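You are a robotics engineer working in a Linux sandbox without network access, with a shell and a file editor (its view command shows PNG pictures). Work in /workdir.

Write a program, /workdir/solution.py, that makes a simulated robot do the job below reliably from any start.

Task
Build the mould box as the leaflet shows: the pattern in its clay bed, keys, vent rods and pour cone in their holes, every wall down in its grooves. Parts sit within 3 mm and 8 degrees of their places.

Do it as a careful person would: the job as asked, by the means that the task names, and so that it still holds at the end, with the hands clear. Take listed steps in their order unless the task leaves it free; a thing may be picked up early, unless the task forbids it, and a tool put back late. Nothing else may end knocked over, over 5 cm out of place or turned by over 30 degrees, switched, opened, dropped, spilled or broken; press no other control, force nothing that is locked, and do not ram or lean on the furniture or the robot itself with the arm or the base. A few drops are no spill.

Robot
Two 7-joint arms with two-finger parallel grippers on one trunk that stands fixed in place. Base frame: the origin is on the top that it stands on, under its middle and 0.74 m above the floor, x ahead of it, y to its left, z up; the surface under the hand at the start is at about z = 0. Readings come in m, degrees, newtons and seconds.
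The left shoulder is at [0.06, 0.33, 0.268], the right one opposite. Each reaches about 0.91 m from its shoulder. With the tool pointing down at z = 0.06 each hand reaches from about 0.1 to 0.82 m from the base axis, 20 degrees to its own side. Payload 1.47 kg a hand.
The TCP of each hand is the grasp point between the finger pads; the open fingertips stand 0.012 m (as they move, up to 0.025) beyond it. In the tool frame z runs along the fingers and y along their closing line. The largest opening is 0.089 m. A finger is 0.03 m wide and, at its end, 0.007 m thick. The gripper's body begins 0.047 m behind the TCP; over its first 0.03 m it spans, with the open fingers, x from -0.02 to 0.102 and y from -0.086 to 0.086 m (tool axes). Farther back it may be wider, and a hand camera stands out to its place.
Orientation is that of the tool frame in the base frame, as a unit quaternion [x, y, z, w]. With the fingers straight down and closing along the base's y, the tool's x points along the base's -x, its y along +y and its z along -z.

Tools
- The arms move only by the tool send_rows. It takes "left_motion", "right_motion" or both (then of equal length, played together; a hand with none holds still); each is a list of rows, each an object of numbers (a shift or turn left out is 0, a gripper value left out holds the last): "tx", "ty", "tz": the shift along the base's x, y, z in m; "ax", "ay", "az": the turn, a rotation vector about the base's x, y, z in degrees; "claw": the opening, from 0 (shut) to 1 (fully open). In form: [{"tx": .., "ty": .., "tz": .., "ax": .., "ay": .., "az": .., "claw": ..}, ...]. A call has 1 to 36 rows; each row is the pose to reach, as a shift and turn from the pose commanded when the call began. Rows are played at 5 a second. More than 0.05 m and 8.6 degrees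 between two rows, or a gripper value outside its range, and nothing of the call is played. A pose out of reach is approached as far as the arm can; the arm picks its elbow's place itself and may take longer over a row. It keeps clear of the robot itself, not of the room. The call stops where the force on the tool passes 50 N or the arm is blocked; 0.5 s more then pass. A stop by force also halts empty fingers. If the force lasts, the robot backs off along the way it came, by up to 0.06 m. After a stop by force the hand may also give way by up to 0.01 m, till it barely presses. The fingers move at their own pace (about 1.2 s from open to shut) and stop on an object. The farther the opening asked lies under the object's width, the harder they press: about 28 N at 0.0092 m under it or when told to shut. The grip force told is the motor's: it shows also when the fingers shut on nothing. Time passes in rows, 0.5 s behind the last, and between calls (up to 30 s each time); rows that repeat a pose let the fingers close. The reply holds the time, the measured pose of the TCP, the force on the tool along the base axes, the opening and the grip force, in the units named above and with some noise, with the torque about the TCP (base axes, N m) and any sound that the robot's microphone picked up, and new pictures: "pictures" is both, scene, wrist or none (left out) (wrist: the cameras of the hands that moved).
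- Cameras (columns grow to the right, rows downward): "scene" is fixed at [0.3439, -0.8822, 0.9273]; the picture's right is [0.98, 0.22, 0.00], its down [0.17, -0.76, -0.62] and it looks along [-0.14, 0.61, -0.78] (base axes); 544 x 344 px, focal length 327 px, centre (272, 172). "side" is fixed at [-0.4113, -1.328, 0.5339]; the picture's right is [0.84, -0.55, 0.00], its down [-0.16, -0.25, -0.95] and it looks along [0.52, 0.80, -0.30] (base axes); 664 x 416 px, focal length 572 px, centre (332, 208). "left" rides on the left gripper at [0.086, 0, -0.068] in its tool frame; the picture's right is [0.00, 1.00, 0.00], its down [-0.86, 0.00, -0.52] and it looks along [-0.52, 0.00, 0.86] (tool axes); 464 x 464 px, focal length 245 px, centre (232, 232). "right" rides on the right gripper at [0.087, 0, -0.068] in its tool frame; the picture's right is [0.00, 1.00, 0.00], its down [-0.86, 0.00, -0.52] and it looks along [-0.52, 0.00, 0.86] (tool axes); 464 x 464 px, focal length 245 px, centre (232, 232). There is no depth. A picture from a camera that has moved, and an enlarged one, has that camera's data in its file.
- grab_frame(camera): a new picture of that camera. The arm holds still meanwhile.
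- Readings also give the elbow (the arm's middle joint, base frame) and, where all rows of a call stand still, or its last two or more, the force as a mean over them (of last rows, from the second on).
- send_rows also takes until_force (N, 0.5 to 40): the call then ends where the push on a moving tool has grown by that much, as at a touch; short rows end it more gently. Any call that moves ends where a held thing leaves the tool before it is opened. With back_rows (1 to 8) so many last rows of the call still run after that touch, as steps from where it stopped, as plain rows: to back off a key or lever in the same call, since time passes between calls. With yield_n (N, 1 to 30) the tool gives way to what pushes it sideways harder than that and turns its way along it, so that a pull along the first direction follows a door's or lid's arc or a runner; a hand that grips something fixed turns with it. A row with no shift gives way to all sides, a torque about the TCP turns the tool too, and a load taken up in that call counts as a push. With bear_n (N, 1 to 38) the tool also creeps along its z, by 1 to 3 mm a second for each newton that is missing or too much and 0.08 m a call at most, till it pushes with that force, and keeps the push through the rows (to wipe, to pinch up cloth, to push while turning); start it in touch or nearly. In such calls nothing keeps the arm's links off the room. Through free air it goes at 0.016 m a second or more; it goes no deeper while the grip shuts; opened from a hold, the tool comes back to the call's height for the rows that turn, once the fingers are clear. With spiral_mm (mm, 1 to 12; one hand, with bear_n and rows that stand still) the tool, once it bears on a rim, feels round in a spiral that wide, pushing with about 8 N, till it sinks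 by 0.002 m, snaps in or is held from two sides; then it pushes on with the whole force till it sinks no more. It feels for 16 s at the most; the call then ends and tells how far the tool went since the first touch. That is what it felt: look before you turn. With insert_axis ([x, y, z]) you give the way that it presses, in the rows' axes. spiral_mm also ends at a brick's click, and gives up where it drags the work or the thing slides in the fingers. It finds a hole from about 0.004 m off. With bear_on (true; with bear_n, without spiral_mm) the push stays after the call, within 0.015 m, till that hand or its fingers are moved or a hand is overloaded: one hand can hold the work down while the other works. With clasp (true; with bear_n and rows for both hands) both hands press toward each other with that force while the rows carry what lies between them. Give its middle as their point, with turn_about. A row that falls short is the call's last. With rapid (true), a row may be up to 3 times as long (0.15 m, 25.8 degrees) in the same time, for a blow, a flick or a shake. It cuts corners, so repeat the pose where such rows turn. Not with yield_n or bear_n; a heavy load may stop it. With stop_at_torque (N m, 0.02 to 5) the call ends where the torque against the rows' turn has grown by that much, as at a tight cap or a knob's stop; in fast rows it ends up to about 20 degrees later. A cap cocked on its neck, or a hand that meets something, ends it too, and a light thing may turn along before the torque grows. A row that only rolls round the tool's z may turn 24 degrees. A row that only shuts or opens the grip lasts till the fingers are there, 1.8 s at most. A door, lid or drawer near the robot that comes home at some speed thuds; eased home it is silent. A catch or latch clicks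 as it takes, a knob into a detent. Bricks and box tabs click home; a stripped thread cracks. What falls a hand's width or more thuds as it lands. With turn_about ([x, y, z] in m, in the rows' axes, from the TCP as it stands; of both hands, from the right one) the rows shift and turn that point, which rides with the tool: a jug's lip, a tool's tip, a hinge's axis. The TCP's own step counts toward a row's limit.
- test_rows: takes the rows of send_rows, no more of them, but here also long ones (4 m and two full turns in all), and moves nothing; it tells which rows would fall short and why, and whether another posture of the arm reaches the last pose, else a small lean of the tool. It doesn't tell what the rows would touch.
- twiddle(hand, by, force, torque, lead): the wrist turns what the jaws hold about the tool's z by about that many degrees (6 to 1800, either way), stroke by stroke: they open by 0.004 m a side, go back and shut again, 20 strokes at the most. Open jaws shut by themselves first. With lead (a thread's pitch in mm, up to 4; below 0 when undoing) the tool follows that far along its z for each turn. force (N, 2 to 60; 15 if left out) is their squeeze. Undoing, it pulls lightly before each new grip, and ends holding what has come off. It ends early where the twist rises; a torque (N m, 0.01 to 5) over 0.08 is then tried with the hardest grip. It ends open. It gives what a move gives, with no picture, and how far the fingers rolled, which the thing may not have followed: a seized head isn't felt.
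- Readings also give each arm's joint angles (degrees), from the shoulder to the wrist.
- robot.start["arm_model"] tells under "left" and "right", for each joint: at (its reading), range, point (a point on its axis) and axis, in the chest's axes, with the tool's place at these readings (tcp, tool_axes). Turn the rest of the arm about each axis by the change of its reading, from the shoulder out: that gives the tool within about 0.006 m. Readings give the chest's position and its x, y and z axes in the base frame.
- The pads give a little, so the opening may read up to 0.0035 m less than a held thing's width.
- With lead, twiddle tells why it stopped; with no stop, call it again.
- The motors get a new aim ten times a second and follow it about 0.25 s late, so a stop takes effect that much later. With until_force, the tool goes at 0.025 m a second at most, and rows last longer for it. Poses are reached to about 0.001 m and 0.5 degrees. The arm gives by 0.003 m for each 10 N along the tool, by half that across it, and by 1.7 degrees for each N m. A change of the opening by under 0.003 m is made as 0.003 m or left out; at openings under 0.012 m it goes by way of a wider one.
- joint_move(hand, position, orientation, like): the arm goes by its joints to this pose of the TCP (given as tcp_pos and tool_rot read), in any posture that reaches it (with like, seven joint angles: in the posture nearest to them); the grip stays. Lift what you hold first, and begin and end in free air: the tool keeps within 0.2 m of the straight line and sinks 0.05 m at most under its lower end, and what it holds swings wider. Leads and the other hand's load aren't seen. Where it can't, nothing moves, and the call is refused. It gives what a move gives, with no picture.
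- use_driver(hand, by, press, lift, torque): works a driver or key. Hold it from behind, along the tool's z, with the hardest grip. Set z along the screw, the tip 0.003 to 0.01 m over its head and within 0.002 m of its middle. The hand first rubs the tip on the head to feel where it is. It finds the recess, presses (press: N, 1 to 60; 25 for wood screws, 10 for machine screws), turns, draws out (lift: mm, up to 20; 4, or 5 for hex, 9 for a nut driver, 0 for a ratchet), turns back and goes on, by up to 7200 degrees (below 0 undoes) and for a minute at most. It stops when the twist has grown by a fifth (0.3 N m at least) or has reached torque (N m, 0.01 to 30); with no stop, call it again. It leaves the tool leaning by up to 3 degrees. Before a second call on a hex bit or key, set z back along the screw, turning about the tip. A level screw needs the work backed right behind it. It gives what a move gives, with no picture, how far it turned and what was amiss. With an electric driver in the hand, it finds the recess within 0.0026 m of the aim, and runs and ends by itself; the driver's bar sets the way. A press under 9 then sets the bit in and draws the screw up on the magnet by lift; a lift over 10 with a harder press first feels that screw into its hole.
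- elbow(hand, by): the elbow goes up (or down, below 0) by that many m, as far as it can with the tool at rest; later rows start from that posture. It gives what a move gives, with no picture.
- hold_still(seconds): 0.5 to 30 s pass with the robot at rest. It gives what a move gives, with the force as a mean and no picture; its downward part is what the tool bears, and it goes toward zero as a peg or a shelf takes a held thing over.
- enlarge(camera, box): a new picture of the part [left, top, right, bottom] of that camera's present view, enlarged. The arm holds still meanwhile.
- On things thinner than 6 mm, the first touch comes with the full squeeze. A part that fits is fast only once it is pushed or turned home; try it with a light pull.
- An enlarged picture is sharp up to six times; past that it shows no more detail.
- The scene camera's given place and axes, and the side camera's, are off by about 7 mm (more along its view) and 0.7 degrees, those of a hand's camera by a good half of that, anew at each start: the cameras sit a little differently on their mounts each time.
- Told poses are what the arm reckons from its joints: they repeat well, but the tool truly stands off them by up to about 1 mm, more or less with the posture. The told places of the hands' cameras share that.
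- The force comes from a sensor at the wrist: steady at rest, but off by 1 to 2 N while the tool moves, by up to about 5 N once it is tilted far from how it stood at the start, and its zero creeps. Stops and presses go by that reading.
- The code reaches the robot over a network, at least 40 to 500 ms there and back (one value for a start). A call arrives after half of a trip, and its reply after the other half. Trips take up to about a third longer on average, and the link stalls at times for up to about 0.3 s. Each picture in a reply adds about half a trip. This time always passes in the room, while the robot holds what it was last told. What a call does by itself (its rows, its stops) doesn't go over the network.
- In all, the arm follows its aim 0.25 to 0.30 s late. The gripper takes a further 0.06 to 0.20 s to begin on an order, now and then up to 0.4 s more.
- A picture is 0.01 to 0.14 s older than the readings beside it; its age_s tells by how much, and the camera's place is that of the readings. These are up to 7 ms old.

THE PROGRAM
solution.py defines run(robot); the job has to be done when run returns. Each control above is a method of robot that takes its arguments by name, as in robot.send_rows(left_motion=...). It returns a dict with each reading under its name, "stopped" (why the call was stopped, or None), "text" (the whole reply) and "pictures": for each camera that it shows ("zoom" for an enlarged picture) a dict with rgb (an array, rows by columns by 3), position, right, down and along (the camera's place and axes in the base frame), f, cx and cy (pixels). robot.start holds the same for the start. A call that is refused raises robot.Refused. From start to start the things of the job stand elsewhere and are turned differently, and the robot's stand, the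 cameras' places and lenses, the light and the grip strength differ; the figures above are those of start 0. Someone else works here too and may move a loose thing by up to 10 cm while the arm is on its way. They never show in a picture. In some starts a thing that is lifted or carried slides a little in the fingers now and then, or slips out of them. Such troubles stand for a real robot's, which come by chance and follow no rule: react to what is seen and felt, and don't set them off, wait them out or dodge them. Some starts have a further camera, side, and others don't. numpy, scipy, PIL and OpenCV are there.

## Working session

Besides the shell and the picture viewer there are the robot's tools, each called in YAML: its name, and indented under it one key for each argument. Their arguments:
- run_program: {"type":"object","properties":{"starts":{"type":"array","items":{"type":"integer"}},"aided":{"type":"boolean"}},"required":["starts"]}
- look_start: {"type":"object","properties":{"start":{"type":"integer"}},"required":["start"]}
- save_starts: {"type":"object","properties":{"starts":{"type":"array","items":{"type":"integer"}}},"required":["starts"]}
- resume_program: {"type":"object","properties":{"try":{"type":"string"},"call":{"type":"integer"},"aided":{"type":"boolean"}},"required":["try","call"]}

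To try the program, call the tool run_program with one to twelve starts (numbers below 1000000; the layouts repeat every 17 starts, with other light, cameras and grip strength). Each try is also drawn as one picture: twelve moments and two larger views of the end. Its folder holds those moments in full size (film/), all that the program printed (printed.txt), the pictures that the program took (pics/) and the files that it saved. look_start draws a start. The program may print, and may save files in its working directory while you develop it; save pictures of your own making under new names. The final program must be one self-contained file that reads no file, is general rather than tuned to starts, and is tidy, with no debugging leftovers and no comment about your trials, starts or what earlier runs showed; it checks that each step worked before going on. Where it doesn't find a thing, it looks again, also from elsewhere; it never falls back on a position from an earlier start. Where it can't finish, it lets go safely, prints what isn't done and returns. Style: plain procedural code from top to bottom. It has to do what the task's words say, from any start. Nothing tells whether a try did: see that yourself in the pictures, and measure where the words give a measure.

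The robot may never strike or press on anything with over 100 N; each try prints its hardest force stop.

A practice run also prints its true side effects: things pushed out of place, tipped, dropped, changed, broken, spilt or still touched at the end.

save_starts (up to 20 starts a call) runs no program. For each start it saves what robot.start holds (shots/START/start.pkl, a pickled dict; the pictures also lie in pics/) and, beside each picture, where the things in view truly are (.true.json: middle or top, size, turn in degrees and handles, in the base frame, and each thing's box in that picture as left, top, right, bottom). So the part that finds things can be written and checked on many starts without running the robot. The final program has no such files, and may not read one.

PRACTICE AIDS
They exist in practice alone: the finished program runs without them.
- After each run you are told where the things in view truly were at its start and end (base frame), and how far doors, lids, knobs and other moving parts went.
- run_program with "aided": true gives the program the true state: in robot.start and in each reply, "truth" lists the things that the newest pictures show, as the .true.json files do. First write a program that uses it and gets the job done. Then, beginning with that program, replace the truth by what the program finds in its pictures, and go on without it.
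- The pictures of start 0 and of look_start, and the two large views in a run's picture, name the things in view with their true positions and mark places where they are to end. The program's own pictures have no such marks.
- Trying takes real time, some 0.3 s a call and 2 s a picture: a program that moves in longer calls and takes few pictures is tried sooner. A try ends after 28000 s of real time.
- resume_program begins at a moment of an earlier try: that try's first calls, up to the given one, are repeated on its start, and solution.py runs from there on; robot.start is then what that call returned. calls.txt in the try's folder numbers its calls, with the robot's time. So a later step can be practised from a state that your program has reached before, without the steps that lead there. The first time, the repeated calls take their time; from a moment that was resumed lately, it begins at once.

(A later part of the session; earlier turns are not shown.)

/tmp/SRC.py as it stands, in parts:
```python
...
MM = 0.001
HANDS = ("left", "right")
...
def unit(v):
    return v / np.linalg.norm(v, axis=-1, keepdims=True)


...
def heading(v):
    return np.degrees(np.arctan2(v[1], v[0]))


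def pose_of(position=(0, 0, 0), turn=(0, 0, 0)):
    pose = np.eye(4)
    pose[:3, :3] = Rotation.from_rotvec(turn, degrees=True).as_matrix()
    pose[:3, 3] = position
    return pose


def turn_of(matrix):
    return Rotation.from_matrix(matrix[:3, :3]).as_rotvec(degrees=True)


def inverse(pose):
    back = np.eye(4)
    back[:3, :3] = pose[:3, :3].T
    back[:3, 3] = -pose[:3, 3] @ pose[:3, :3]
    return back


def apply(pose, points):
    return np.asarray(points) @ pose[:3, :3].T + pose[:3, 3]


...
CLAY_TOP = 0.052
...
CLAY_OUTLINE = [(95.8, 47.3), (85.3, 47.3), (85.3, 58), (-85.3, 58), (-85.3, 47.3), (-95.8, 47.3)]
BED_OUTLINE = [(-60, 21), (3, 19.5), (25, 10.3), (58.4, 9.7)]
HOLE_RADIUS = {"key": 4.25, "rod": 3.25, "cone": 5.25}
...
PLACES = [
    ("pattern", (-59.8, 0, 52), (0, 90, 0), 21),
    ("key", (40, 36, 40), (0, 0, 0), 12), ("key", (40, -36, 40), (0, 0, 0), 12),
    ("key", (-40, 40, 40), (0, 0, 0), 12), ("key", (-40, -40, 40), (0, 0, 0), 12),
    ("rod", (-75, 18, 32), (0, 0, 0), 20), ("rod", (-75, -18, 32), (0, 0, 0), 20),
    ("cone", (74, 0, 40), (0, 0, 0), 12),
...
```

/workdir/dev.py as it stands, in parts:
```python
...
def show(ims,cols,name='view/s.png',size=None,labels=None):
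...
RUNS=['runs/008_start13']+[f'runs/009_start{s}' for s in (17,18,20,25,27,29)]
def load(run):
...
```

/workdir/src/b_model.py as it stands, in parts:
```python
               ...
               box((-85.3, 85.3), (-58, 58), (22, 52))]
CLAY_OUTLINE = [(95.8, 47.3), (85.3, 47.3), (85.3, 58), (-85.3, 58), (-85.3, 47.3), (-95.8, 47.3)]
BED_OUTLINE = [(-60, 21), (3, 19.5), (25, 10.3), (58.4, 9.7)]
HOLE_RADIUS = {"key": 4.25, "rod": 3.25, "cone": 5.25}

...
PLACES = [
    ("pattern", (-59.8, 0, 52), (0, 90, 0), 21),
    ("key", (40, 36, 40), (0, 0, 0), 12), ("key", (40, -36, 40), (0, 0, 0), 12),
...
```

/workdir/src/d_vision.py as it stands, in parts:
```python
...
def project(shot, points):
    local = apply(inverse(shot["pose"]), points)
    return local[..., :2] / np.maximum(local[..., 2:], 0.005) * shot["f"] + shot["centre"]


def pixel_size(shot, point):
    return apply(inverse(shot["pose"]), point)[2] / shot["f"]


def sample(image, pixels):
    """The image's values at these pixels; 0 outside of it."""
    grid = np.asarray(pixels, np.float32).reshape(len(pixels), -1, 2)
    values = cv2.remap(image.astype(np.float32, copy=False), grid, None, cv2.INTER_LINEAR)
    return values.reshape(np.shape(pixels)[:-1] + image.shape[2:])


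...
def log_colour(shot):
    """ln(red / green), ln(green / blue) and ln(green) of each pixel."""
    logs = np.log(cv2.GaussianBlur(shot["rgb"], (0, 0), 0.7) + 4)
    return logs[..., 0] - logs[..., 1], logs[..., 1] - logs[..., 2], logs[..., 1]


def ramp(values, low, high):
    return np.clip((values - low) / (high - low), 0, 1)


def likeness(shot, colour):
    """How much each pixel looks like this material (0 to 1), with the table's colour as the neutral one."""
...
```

View /workdir/view/s.png

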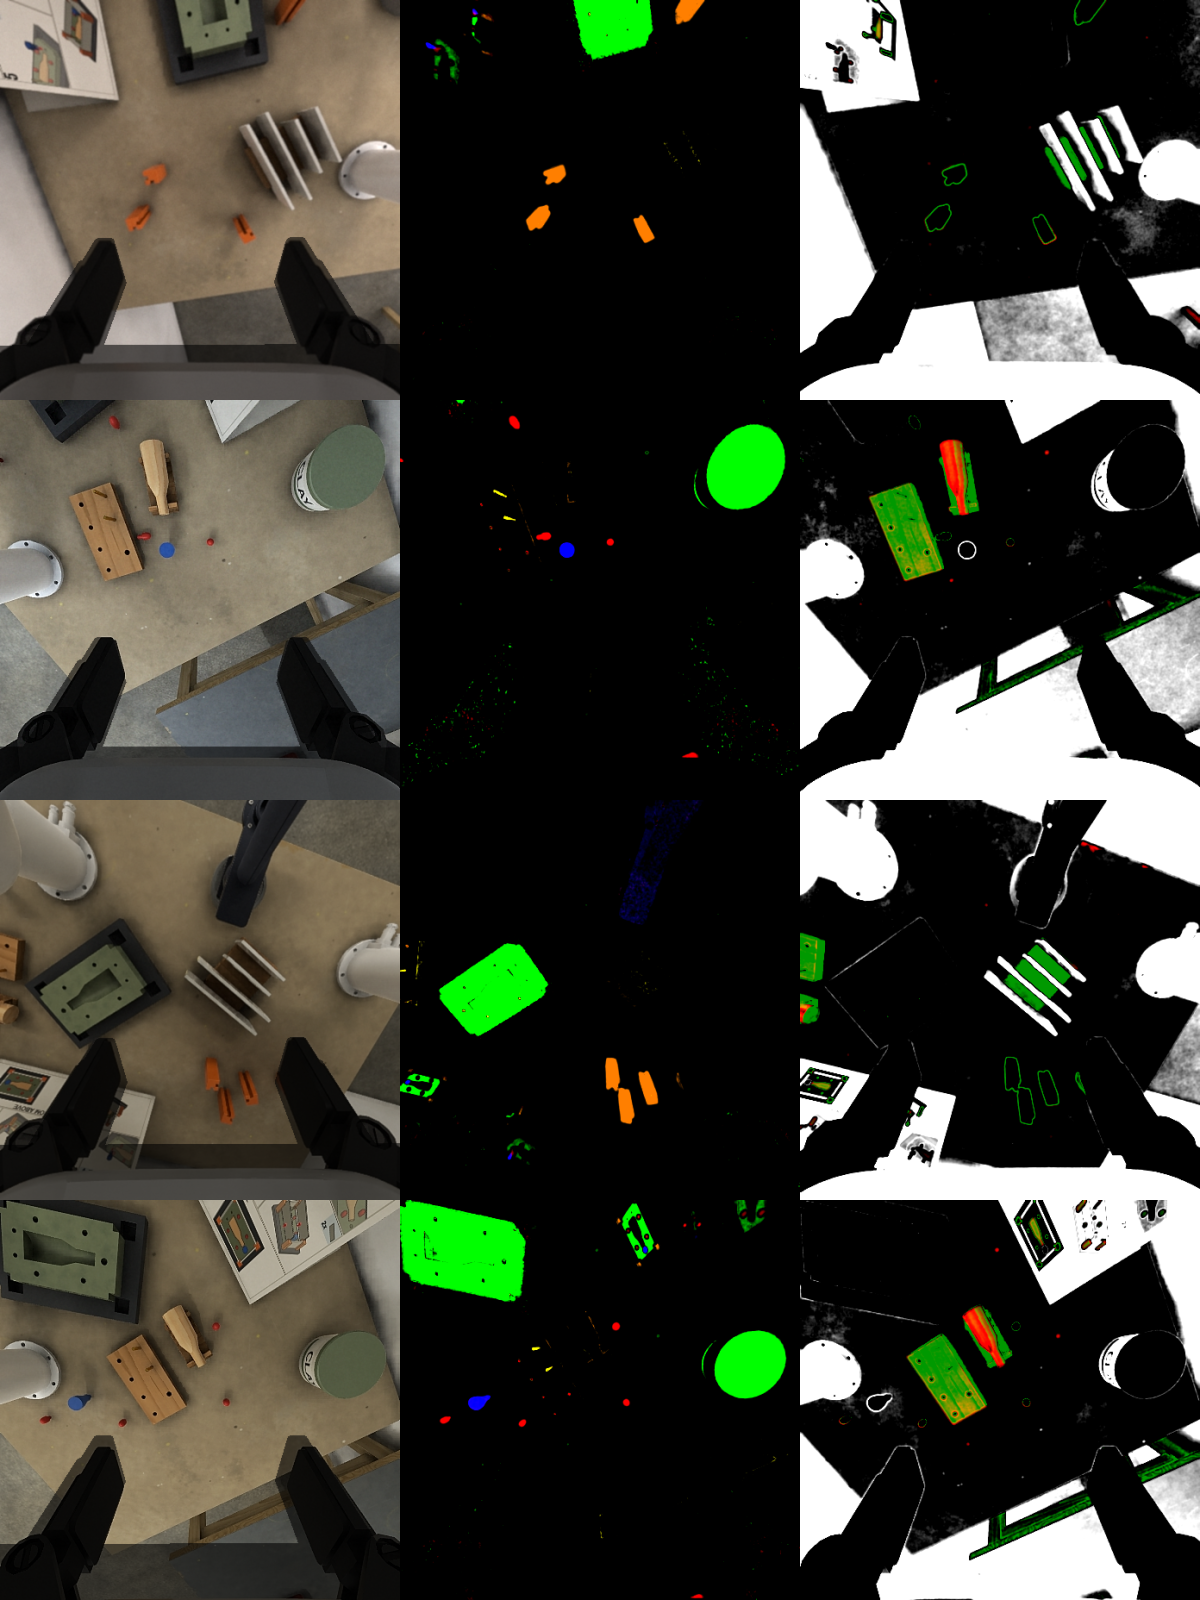

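```bash
cd /workdir; cat > src/e_fit.py <<'EOF'


# ---------------------------------------------------------------- fitting outlines to pictures

def along_loop(points, lengths, spacing):
    """Evenly spaced points on a closed loop with edges of these lengths, and the edge that each lies on."""
    ends = np.cumsum(lengths)
    places = np.arange(spacing / 2, ends[-1], spacing)
    edge = np.searchsorted(ends, places)
    rest = ((ends[edge] - places) / lengths[edge])[:, None]
    return points[edge] * rest + np.roll(points, -1, 0)[edge] * (1 - rest), edge


def loop_outline(shot, pose, loop, spacing):
    """Points of a loop that runs clockwise in the picture, and their outward normals there."""
    pixels = project(shot, apply(pose, loop))
    steps = np.roll(pixels, -1, 0) - pixels
    points, edge = along_loop(loop, np.linalg.norm(steps, axis=1) + 1e-9, spacing)
    return points, unit(np.c_[steps[edge, 1], -steps[edge, 0]])


def silhouette(shot, pose, shape):
    """Points on a shape's outline as the camera sees it (in the shape's frame), and their normals."""
    hulls = [cv2.convexHull(np.float32(project(shot, apply(pose, piece))), returnPoints=False).ravel()
             for piece in shape]
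    corners = [np.float32(project(shot, apply(pose, piece[hull]))) for piece, hull in zip(shape, hulls)]
    spacing = max(1.0, sum(cv2.arcLength(corner, True) for corner in corners) / 240)
    found = []
    for piece, hull, own in zip(shape, hulls, corners):
        points, normals = loop_outline(shot, pose, piece[hull], spacing)
        outside = project(shot, apply(pose, points)) + 1.5 * normals
        keep = [all(other is own or cv2.pointPolygonTest(other, tuple(pixel), False) < 0 for other in corners)
                for pixel in outside.tolist()]
        found.append(np.c_[points, normals][keep])
    found = np.vstack(found)
    return found[:, :3], found[:, 3:]


def clay_edges(shot, pose):
    """Points on the edges of the clay's top (in the board's frame), and their normals away from the clay."""
    loops = [np.array(CLAY_OUTLINE[::-1] + [(x, -y) for x, y in CLAY_OUTLINE]),
             np.array(BED_OUTLINE[::-1] + [(x, -y) for x, y in BED_OUTLINE])]
    angles = np.radians(np.arange(0, 360, 15))
    for kind, foot, _, _ in PLACES:
        if kind in HOLE_RADIUS:
            loops.append(np.c_[np.cos(angles), np.sin(angles)] * HOLE_RADIUS[kind] + foot[:2])
    spacing = max(1.0, 0.002 / pixel_size(shot, pose[:3, 3]))
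    found = [loop_outline(shot, pose, np.c_[loop * MM, np.full(len(loop), CLAY_TOP)], spacing) for loop in loops]
    return np.vstack([points for points, _ in found]), np.vstack([normals for _, normals in found])


def trace(shot, pixels, normals, reach, colour, usable):
    """Looks along each normal for the edge of that material: offsets in pixels, and how clear each edge is."""
    step = max(0.5, reach / 24)
    rim = int(np.ceil(max(2.0, 0.004 * shot["f"]) / step))
    count = int(np.ceil(reach / step)) + rim
    offsets = np.arange(-count, count + 1) * step
    lines = pixels[:, None] + normals[:, None] * offsets[:, None]
    profile = sample(shot["rgb"], lines)
    slope = ndimage.gaussian_filter1d(profile, max(0.7, 0.002 * shot["f"]) / step, axis=1, order=1)
    like = sample(likeness(shot, colour), lines)
    inner, outer = np.roll(like, rim, 1), np.roll(like, -rim, 1)
    if colour in ("green", "white"):
        strength = np.maximum(-slope.sum(2), 0)
        gate = inner * ramp(1 - np.roll(profile, -rim, 1).sum(2) / (np.roll(profile, rim, 1).sum(2) + 1), 0.02, 0.15)
    else:
        strength = np.linalg.norm(slope, axis=2)
        gate = np.maximum(inner - outer, 0)
    clear = sample(usable, lines) > 0.99
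    gate = gate * np.roll(clear, rim, 1) * np.roll(clear, -rim, 1)
    peak = (strength >= np.roll(strength, 1, 1)) & (strength > np.roll(strength, -1, 1))
    score = (np.sqrt(strength) * gate * peak * np.exp(-(offsets / reach) ** 2))[:, rim:-rim]
    best, rows = score.argmax(1) + rim, np.arange(len(pixels))
    before, top, after = (strength[rows, best + shift] for shift in (-1, 0, 1))
    fraction = np.clip(0.5 * (before - after) / np.minimum(before - 2 * top + after, -1e-6), -0.5, 0.5)
    return offsets[best] + fraction * step, gate[rows, best] * (score.max(1) > 0)


def match_edges(shot, pose, outline, colour, reach, usable):
    """The picture's edges near an outline, as lines that the outline's points should lie on."""
    points, normals = outline
    pixels = project(shot, apply(pose, points))
    inside = sample(usable, pixels) > 0.99
    if inside.sum() < 8:
        return None
    points, normals, pixels = points[inside], normals[inside], pixels[inside]
    size = pixel_size(shot, apply(pose, points).mean(0))
    offsets, weights = trace(shot, pixels, normals, max(reach / size, 2.0), colour, usable)
    return dict(shot=shot, points=points, normals=normals, weights=weights, size=size, seen=inside.mean(),
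                levels=(pixels * normals).sum(1) + offsets, noise=max(0.25 * MM, 0.5 * size))


def misfit(match, pose, camera=None):
    shot = match["shot"] if camera is None else dict(match["shot"], pose=camera)
    pixels = project(shot, apply(pose, match["points"]))
    return ((pixels * match["normals"]).sum(1) - match["levels"]) * match["size"]


def solve(matches, errors, spread, start, reach):
    """Robust least squares. The unknowns are expected at 0, give or take spread; a spread of 0 fixes one."""
    spread = np.asarray(spread, float)
    free = np.flatnonzero(spread)
    noise = np.concatenate([np.full(len(match["points"]), match["noise"]) for match in matches])
    trust = np.concatenate([match["weights"] * min(1.0, 30 / len(match["points"])) for match in matches])
    x = np.array(start, float)
    for _ in range(4):
        error = errors(x) / noise
        slopes = np.column_stack([(errors(x + 0.01 * spread * (np.arange(len(x)) == i)) / noise - error) / 0.01
                                  for i in free])
        weight = trust / (1 + (error * noise / np.maximum(noise, reach / 3)) ** 2) ** 2
        normal = slopes.T @ (slopes * weight[:, None]) + np.eye(len(free))
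        x[free] -= np.linalg.solve(normal, slopes.T @ (error * weight) + x[free] / spread[free]) * spread[free]
    return x


def agreement(matches, poses):
    """The share of the outline that lies on clear edges."""
    hits = [np.minimum(2 * match["weights"], 1) * (np.abs(misfit(match, pose)) < 3 * match["noise"])
            for match, pose in zip(matches, poses)]
    return float(np.average([hit.mean() for hit in hits], weights=[match["seen"] for match in matches]))


def fit_pose(views, outline, colour, pose, pivot, spread, reach):
    """Shifts and turns pose, in the axes of pivot, till its outline lies on the edges in all views.

    A view is a shot and the mask of its usable pixels. Returns the pose and how well it agrees (0 to 1).
    """
    def moved(x):
        return pivot @ pose_of(x[:3], x[3:]) @ inverse(pivot) @ pose

    x = np.zeros(6)
    for near in (reach, reach, max(reach / 2, 1.5 * MM), max(reach / 4, 1.5 * MM), 1.0 * MM, 1.0 * MM):
        now = moved(x)
        matches = [match_edges(shot, now, outline(shot, now), colour, near, usable) for shot, usable in views]
        matches = [match for match in matches if match]
        if not matches:
            return pose, 0.0
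        x = solve(matches, lambda x: np.concatenate([misfit(match, moved(x)) for match in matches]), spread, x, near)
    return moved(x), agreement(matches, [moved(x)] * len(matches))


def level_spread(shift, turn):
    return [shift, shift, 0, 0, 0, turn]


def calibrate(job, hand, shots):
    """Finds how the camera truly sits on the hand from pictures of the board with the wrist turned differently."""
    def unpack(x):
        return job["board"] @ pose_of((x[0], x[1], 0), (0, 0, x[2])), pose_of(x[3:6], x[6:])

    def errors(x):
        board, mount = unpack(x)
        return np.concatenate([misfit(match, board, match["shot"]["told"] @ mount) for match in matches])

    x = np.zeros(9)
    for reach in np.array([7, 6, 4, 3, 2, 1.5, 1, 1]) * MM:
        board, mount = unpack(x)
        matches = []
        for shot in shots:
            shot["pose"] = shot["told"] @ mount
            own = board
            if reach > 5 * MM:
                own, _ = fit_pose([(shot, shot["free"])], clay_edges, "green", board, board, [0.01] * 3 + [1, 1, 3], 0.012)
            matches.append(match_edges(shot, own, clay_edges(shot, own), "green", min(reach, 4 * MM), shot["free"]))
        matches = [match for match in matches if match]
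        x = solve(matches, errors, [0.01, 0.01, 3, 0.004, 0.004, 0.005, 0.5, 0.5, 0.5], x, 3 * reach)
    job["board"], job["mount"][hand] = unpack(x)
    for shot in shots:
        shot["pose"] = shot["told"] @ job["mount"][hand]
    return agreement(matches, [job["board"]] * len(matches))
EOF
cat >> dev.py <<'EOF'
def set_cast(job,shots):
    g=np.array([(x,y,0) for x in np.arange(.15,.5,.01) for y in np.arange(-.4,.4,.01)])
    for h in HANDS:
        v=[]
        for t in shots:
            if t and t['hand']==h and t['f']<300:
                a,bb,l=log_colour(t); uv=project(t,g); ok=sample(t['free'],uv)>.99; v.append(np.c_[sample(a,uv),sample(bb,uv)][ok])
        if v: job['cast'][h][:]=np.median(np.vstack(v),0)
def draw(shot,pose,outline,colour,reach=0.001,k=2,crop=None,gain=1.3):
    im=cv2.resize(np.clip(shot['rgb']*gain,0,255).astype(np.uint8),None,fx=k,fy=k,interpolation=cv2.INTER_CUBIC)
    pts,n=outline; uv=project(shot,apply(pose,pts))
    off,w=trace(shot,uv,n,max(2,reach/pixel_size(shot,pose[:3,3])),colour,np.ones_like(shot['free']))
    for p,ww in zip(uv,w):
        cv2.circle(im,tuple(np.int32(((p+.5)*k-.5)*16)),10,(255,255,0) if ww>.25 else (255,0,255),-1,cv2.LINE_AA,4)
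    if crop:
        c=((uv.min(0)+uv.max(0))/2*k).astype(int); r=int(np.ptp(uv,axis=0).max()*k*crop/2)+4
        im=cv2.getRectSubPix(im,(2*r,2*r),tuple(map(float,c)))
    return im
EOF
cat > t3.py <<'EOF'
from dev import *
ims=[]; cal={}
for run in RUNS:
    job,L,shots=load(run); set_cast(job,shots); b=L[0]['start']['truth'][0]
    B=pose_of((*b['centre'][:2],0),(0,0,b['yaw']))
    for h in HANDS:
        job['board']=B@pose_of((.004,-.003,0),(0,0,2))
        ss=[s for s in shots if s and s['hand']==h and s['tag']=='board']
        t=time.time(); q=calibrate(job,h,ss)
        per=[]
        for s in ss:
            P,qq=fit_pose([(s,s['free'])],clay_edges,'green',job['board'],job['board'],level_spread(.005,2),.002)
            d=inverse(job['board'])@P; per.append([*(d[:2,3]*1000).round(2),turn_of(d)[2].round(2),round(qq,2)])
        d=inverse(B)@job['board']
        print(run[-7:],h,round(time.time()-t,1),'off',(d[:2,3]*1000).round(2),turn_of(d)[2].round(2),'mount',(job['mount'][h][:3,3]*1000).round(1),turn_of(job['mount'][h]).round(2),np.array(per).tolist())
    cal[run]=(job['mount'],job['board'])
    if len(ims)<2: ims.append(draw(ss[0],job['board'],clay_edges(ss[0],job['board']),'green',crop=1.1,k=3))
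pickle.dump(cal,open('cals.pkl','wb'))
show([cv2.resize(i,(800,800)) for i in ims],2)
EOF
python3 t3.py
```

```text
start13 left 0.5 off [-0.59  0.41] 0.15 mount [0.3 3.7 2.1] [ 0.04 -0.1  -0.16] [[-0.02, 0.0, -0.01, 1.0], [-0.12, 0.04, 0.06, 1.0], [0.18, -0.03, -0.07, 1.0]]
start13 right 0.5 off [ 0.56 -0.23] -0.11 mount [-1.5  1.5 -1.7] [-0.33  0.4   0.17] [[0.11, 0.06, 0.02, 1.0], [-0.1, 0.01, 0.1, 1.0], [0.02, -0.09, -0.1, 1.0]]
start17 left 0.5 off [-0.21 -0.51] 0.51 mount [ 0.3  2.6 -0.4] [0.01 0.29 0.13] [[-0.07, 0.05, 0.04, 1.0], [0.09, 0.04, -0.03, 1.0], [-0.01, -0.13, 0.0, 1.0]]
start17 right 0.5 off [-0.21 -0.3 ] 0.25 mount [-3.3 -0.6  2. ] [0.33 0.13 0.1 ] [[0.11, 0.08, 0.01, 1.0], [-0.09, -0.17, 0.05, 1.0], [0.11, -0.0, -0.03, 1.0]]
start18 left 0.5 off [ 0.52 -0.85] -0.01 mount [ 0.1  2.  -3.6] [ 0.54  0.   -0.13] [[0.06, -0.02, 0.03, 1.0], [-0.1, -0.02, -0.03, 0.99], [0.04, 0.05, 0.04, 1.0]]
start18 right 0.5 off [ 0.37 -0.26] -0.4 mount [-1.   2.3 -6.1] [0.26 0.1  0.  ] [[0.07, 0.07, 0.03, 1.0], [0.02, -0.01, -0.04, 1.0], [-0.04, -0.06, 0.04, 1.0]]
start20 left 0.5 off [-0.24  0.94] -0.63 mount [-3.1  2.6 -2.7] [-0.    0.25  0.14] [[0.11, 0.18, -0.02, 1.0], [0.07, -0.19, -0.0, 1.0], [-0.16, -0.03, 0.02, 1.0]]
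start20 right 0.5 off [0.77 0.03] -0.06 mount [-2.3  5.  -4.6] [-0.32 -0.48 -0.33] [[-0.03, 0.05, 0.0, 1.0], [0.03, -0.1, 0.04, 1.0], [0.09, 0.03, -0.05, 0.98]]
start25 left 0.5 off [0.36 0.21] 0.18 mount [-0.1 -0.6  2.1] [-0.4   0.29  0.15] [[0.08, 0.12, -0.01, 1.0], [0.06, -0.14, -0.0, 1.0], [-0.08, -0.04, -0.0, 1.0]]
start25 right 0.5 off [0.27 0.6 ] -0.19 mount [ 0.9 -1.4  0.7] [ 0.1  -0.03 -0.11] [[0.07, 0.08, -0.01, 1.0], [-0.1, -0.04, 0.02, 1.0], [0.05, -0.08, 0.02, 1.0]]
start27 left 0.5 off [ 0.4  -0.15] -0.04 mount [0.8 1.9 4.9] [-0.07 -0.07 -0.13] [[0.13, -0.04, 0.0, 1.0], [0.02, -0.01, 0.01, 1.0], [-0.04, 0.14, -0.03, 1.0]]
start27 right 0.5 off [ 1.8  -0.12] 0.27 mount [-0.2 -3.2  4.8] [0.31 0.11 0.01] [[-0.04, -0.01, -0.04, 1.0], [0.07, -0.0, 0.02, 1.0], [0.06, 0.04, 0.01, 1.0]]
start29 left 0.5 off [0.58 0.49] 0.5 mount [-2.8  3.2  2.8] [-0.42  0.3   0.23] [[0.07, 0.1, 0.02, 1.0], [0.09, -0.12, 0.02, 0.99], [-0.1, -0.05, -0.0, 1.0]]
start29 right 0.5 off [ 0.54 -0.02] 0.72 mount [ 1.4  4.6 10.2] [ 0.12 -0.1  -0.11] [[-0.0, 0.06, -0.01, 1.0], [0.1, -0.09, -0.03, 1.0], [-0.01, -0.02, 0.01, 1.0]]
```

View /workdir/view/s.png

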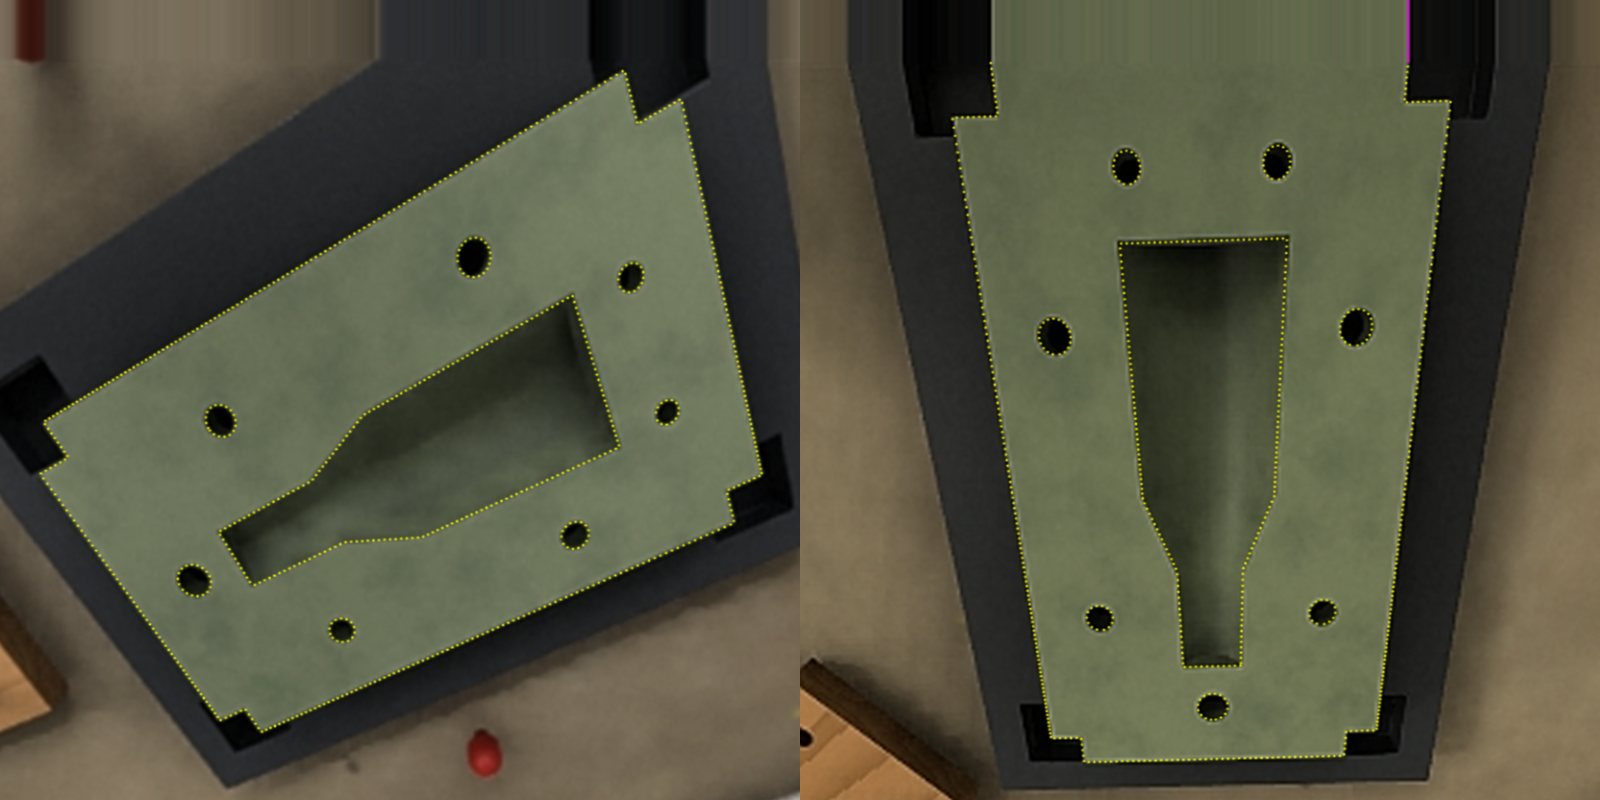

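```bash
cd /workdir; cat > t4.py <<'EOF'
from dev import *
cal=pickle.load(open('cals.pkl','rb')); rows=[]
for run in RUNS:
    job,L,shots=load(run); set_cast(job,shots); mounts,B=cal[run]
    for s in shots:
        if s and s['tag']=='board':
            s['pose']=s['told']@mounts[s['hand']]
            P,q=fit_pose([(s,s['free'])],clay_edges,'green',B,B,level_spread(.005,2),.002)
            m=match_edges(s,P,clay_edges(s,P),'green',.002,s['free'])
            uv=project(s,apply(P,m['points'])); e=uv+m['normals']*(m['levels']-(uv*m['normals']).sum(1))[:,None]
            d=np.c_[(e-s['centre'])/s['f'],np.ones(len(e))]@s['pose'][:3,:3].T; o=s['pose'][:3,3]
            Q=apply(inverse(P),o+d*((CLAY_TOP-o[2])/d[:,2])[:,None])
            rows.append(np.c_[m['points'][:,:2],Q[:,:2]][m['weights']>.5]*1000)
R=np.vstack(rows); x,y,X,Y=R.T
def m(n,sel,v): print(n,sel.sum(),np.median(v[sel]).round(2),np.std(v[sel]).round(2))
for sg in (1,-1):
    m('x end',(abs(x*sg-95.8)<.01)&(abs(y)<44),X); m('y side',(abs(y*sg-58)<.01)&(abs(x)<82),Y)
    m('notch x',(abs(x*sg-85.3)<.01)&(abs(abs(y)-53)<3),X); m('notch y',(abs(y*sg-47.3)<.01)&(abs(abs(x)-90.5)<3),Y)
m('base',(abs(x+60)<.01)&(abs(y)<18),X); m('neck end',(abs(x-58.4)<.01)&(abs(y)<7),X)
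for x0 in range(-56,58,6):
    sel=(abs(x-x0)<3)&(abs(y)<22)&(abs(y)>9.6)
    print(x0,np.median(abs(y[sel])).round(2),np.median(abs(Y[sel])-abs(y[sel])).round(2),end=' | ')
print()
for k,foot,_,_ in PLACES:
    if k in HOLE_RADIUS:
        sel=np.hypot(x-foot[0],y-foot[1])<6
        s=least_squares(lambda p:np.hypot(X[sel]-p[0],Y[sel]-p[1])-p[2],[foot[0],foot[1],4],loss='soft_l1',f_scale=.2); print(k,s.x.round(2))
EOF
python3 t4.py
```

```text
x end 2015 95.85 0.15
y side 4355 57.87 0.15
notch x 258 85.45 0.21
notch y 232 47.4 0.18
x end 2150 -95.82 0.13
y side 4337 -57.81 0.16
notch x 274 -85.41 0.17
notch y 288 -47.4 0.18
base 950 -60.5 0.2
neck end 372 58.47 0.21
-56 20.91 0.38 | -50 20.76 0.41 | -44 20.62 0.42 | -38 20.48 0.44 | -32 20.33 0.45 | -26 20.19 0.42 | -20 20.05 0.44 | -14 19.9 0.44 | -8 19.76 0.43 | -2 19.62 0.43 | 4 19.04 0.11 | 10 16.6 0.16 | 16 14.06 0.3 | 22 11.55 0.42 | 28 10.25 0.21 | 34 10.14 0.16 | 40 10.03 0.17 | 46 9.92 0.19 | 52 9.81 0.19 | 
key [40.11 36.11  4.21]
key [ 40.1  -36.12   4.21]
key [-40.09  40.13   4.21]
key [-40.1  -40.12   4.2 ]
rod [-75.19  18.05   3.2 ]
rod [-75.17 -18.05   3.2 ]
cone [74.23 -0.    5.24]
```

```bash
cd /workdir; python3 - <<'EOF'
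s=open('src/b_model.py').read()
s=s.replace('''CLAY_OUTLINE = [(95.8, 47.3), (85.3, 47.3), (85.3, 58), (-85.3, 58), (-85.3, 47.3), (-95.8, 47.3)]
BED_OUTLINE = [(-60, 21), (3, 19.5), (25, 10.3), (58.4, 9.7)]
HOLE_RADIUS = {"key": 4.25, "rod": 3.25, "cone": 5.25}''','''CLAY_OUTLINE = [(95.6, 47.3), (85.2, 47.3), (85.2, 57.7), (-85.2, 57.7), (-85.2, 47.3), (-95.6, 47.3)]
BED_OUTLINE = [(-60.35, 21.35), (2.8, 19.9), (24.8, 10.55), (58.35, 9.85)]
HOLE_RADIUS = {"key": 4.2, "rod": 3.2, "cone": 5.2}''').replace('(-59.8, 0, 52)','(-60, 0, 52)')
open('src/b_model.py','w').write(s)
EOF
cat > src/f_find.py <<'EOF'


# ---------------------------------------------------------------- finding things

CELL = 0.003
GRID_X, GRID_Y = np.arange(-0.12, 0.80, CELL), np.arange(-0.75, 0.75, CELL)
GRID = np.stack(np.meshgrid(GRID_X, GRID_Y, indexing="ij"), -1)
LEVELS = np.arange(0.0015, 0.11, CELL)


def from_above(shot, image, height):
    """An image of this shot laid onto the grid, as if all that it shows lay at that height."""
    corner = np.array([GRID_X[0], GRID_Y[0], height]) - shot["pose"][:3, 3]
    lens = np.array([[shot["f"], 0, shot["centre"][0]], [0, shot["f"], shot["centre"][1]], [0, 0, 1]])
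    warp = lens @ shot["pose"][:3, :3].T @ np.c_[[0, CELL, 0], [CELL, 0, 0], corner]
    return cv2.warpPerspective(np.float32(image), warp, GRID.shape[1::-1], flags=cv2.WARP_INVERSE_MAP | cv2.INTER_LINEAR)


def consensus(shots, images, height, doubt=0.5):
    """The mean of the shots' images at each grid cell of that height; less where few shots see the cell."""
    total = sum(from_above(shot, image * shot["free"], height) for shot, image in zip(shots, images))
    return total / (sum(from_above(shot, shot["free"], height) for shot in shots) + doubt)


def colour_map(shots, colour, height):
    return consensus(shots, [likeness(shot, colour) for shot in shots], height)


def patches(mask):
    """The connected parts of a mask, the largest first."""
    labels, count = ndimage.label(mask)
    sizes = np.bincount(labels.ravel())[1:]
    return [labels == index + 1 for index in np.argsort(-sizes)[:6] if count]


def table_cast(shots):
    """The colour of the table top in these shots: most of what lies before the robot is table."""
    top = np.c_[GRID[90:210:3, 120:380:3].reshape(-1, 2), np.zeros(40 * 87)]
    colours = [sample(np.dstack(log_colour(shot)[:2]), project(shot, top))[sample(shot["free"], project(shot, top)) > 0.99]
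               for shot in shots]
    return np.median(np.vstack(colours), axis=0)


def best_views(shots, point, count):
    """The shots that show a point free of the fingers, and largest."""
    seeing = [shot for shot in shots if sample(shot["free"], project(shot, point[None]))[0] > 0.99]
    return sorted(seeing, key=lambda shot: np.linalg.norm(shot["pose"][:3, 3] - point) / shot["f"])[:count]


def find_board(shots):
    """The board's pose from the green of its clay, or None."""
    found = []
    for patch in patches(colour_map(shots, "green", CLAY_TOP) > 0.5)[:3]:
        corners = cv2.boxPoints(cv2.minAreaRect(np.float32(GRID[patch])))
        side = max(corners[1] - corners[0], corners[2] - corners[1], key=np.linalg.norm)
        for turn in (0, 180):
            guess = pose_of((*corners.mean(0), 0), (0, 0, heading(side) + turn))
            views = [(shot, shot["free"]) for shot in best_views(shots, guess[:3, 3], 3)]
            found.append(fit_pose(views, clay_edges, "green", guess, guess, level_spread(0.01, 5), 0.008))
    pose, score = max(found, key=lambda fit: fit[1], default=(None, 0))
    return pose if score > 0.4 else None


def find_fixtures(shots, board):
    """Heights on the grid of what only has to be avoided: the leaflet, the clay tub and the wooden holders."""
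    heights = 0.031 * ndimage.binary_opening(colour_map(shots, "wood", 0.015) > 0.4, iterations=2)
    away = np.linalg.norm(GRID - board[:2, 3], axis=2) > 0.15
    tub = max((ndimage.binary_opening((colour_map(shots, "green", height) > 0.6) & away, iterations=8)
               for height in np.arange(0.06, 0.16, 0.02)), key=np.sum)
    heights = np.maximum(heights, 0.14 * ndimage.binary_dilation(tub, iterations=4))
    paper = [cv2.morphologyEx(likeness(shot, "white"), cv2.MORPH_CLOSE, np.ones((5, 5))) for shot in shots]
    sheet = ndimage.binary_fill_holes(consensus(shots, paper, 0.0, 0.1) > 0.75) & (GRID[..., 0] > 0.4)
    sheet = ndimage.binary_opening(sheet, iterations=4)
    depth = np.cumsum(np.maximum.accumulate(sheet, axis=0), axis=0) * CELL
    return np.maximum(heights, np.minimum(1.5 * depth, 0.27))
EOF
cat > t5.py <<'EOF'
from dev import *
cal=pickle.load(open('cals.pkl','rb')); ims=[]
for run in RUNS:
    job,L,shots=load(run); shots=[s for s in shots if s]; mounts,B=cal[run]
    sv=[s for s in shots if s['tag']!='board']
    for h in HANDS: job['cast'][h][:]=table_cast([s for s in sv if s['hand']==h])
    t=time.time(); P=find_board(sv); d=inverse(B)@P; print(run,(d[:2,3]*1000).round(1),turn_of(d)[2].round(1),round(time.time()-t,1))
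    for s in shots: s['pose']=s['told']@mounts[s['hand']]
    t=time.time(); H=find_fixtures(shots,B); print(round(time.time()-t,1))
    rgb=np.dstack([consensus(shots,[s['rgb'][...,c] for s in shots],0.0) for c in range(3)])*1.3
    ims.append(np.vstack([rgb[::-1,::-1],np.dstack([np.sqrt(H[::-1,::-1]/.27)*255]*3)]))
show(ims,4,size=440)
EOF
python3 t5.py
```

```text
runs/008_start13 [ 2.  -4.3] 0.3 0.7
0.4
runs/009_start17 [2.7 0.5] 0.0 0.4
0.2
runs/009_start18 [-1.3 -0.7] 0.0 0.4
0.2
runs/009_start20 [-4.5 -1.5] -0.5 0.4
0.2
runs/009_start25 [3.6 0.2] 0.3 0.5
0.2
runs/009_start27 [-0.7  1.6] -0.1 0.4
0.2
runs/009_start29 [-1.5 -6. ] -0.1 0.5
0.2
```

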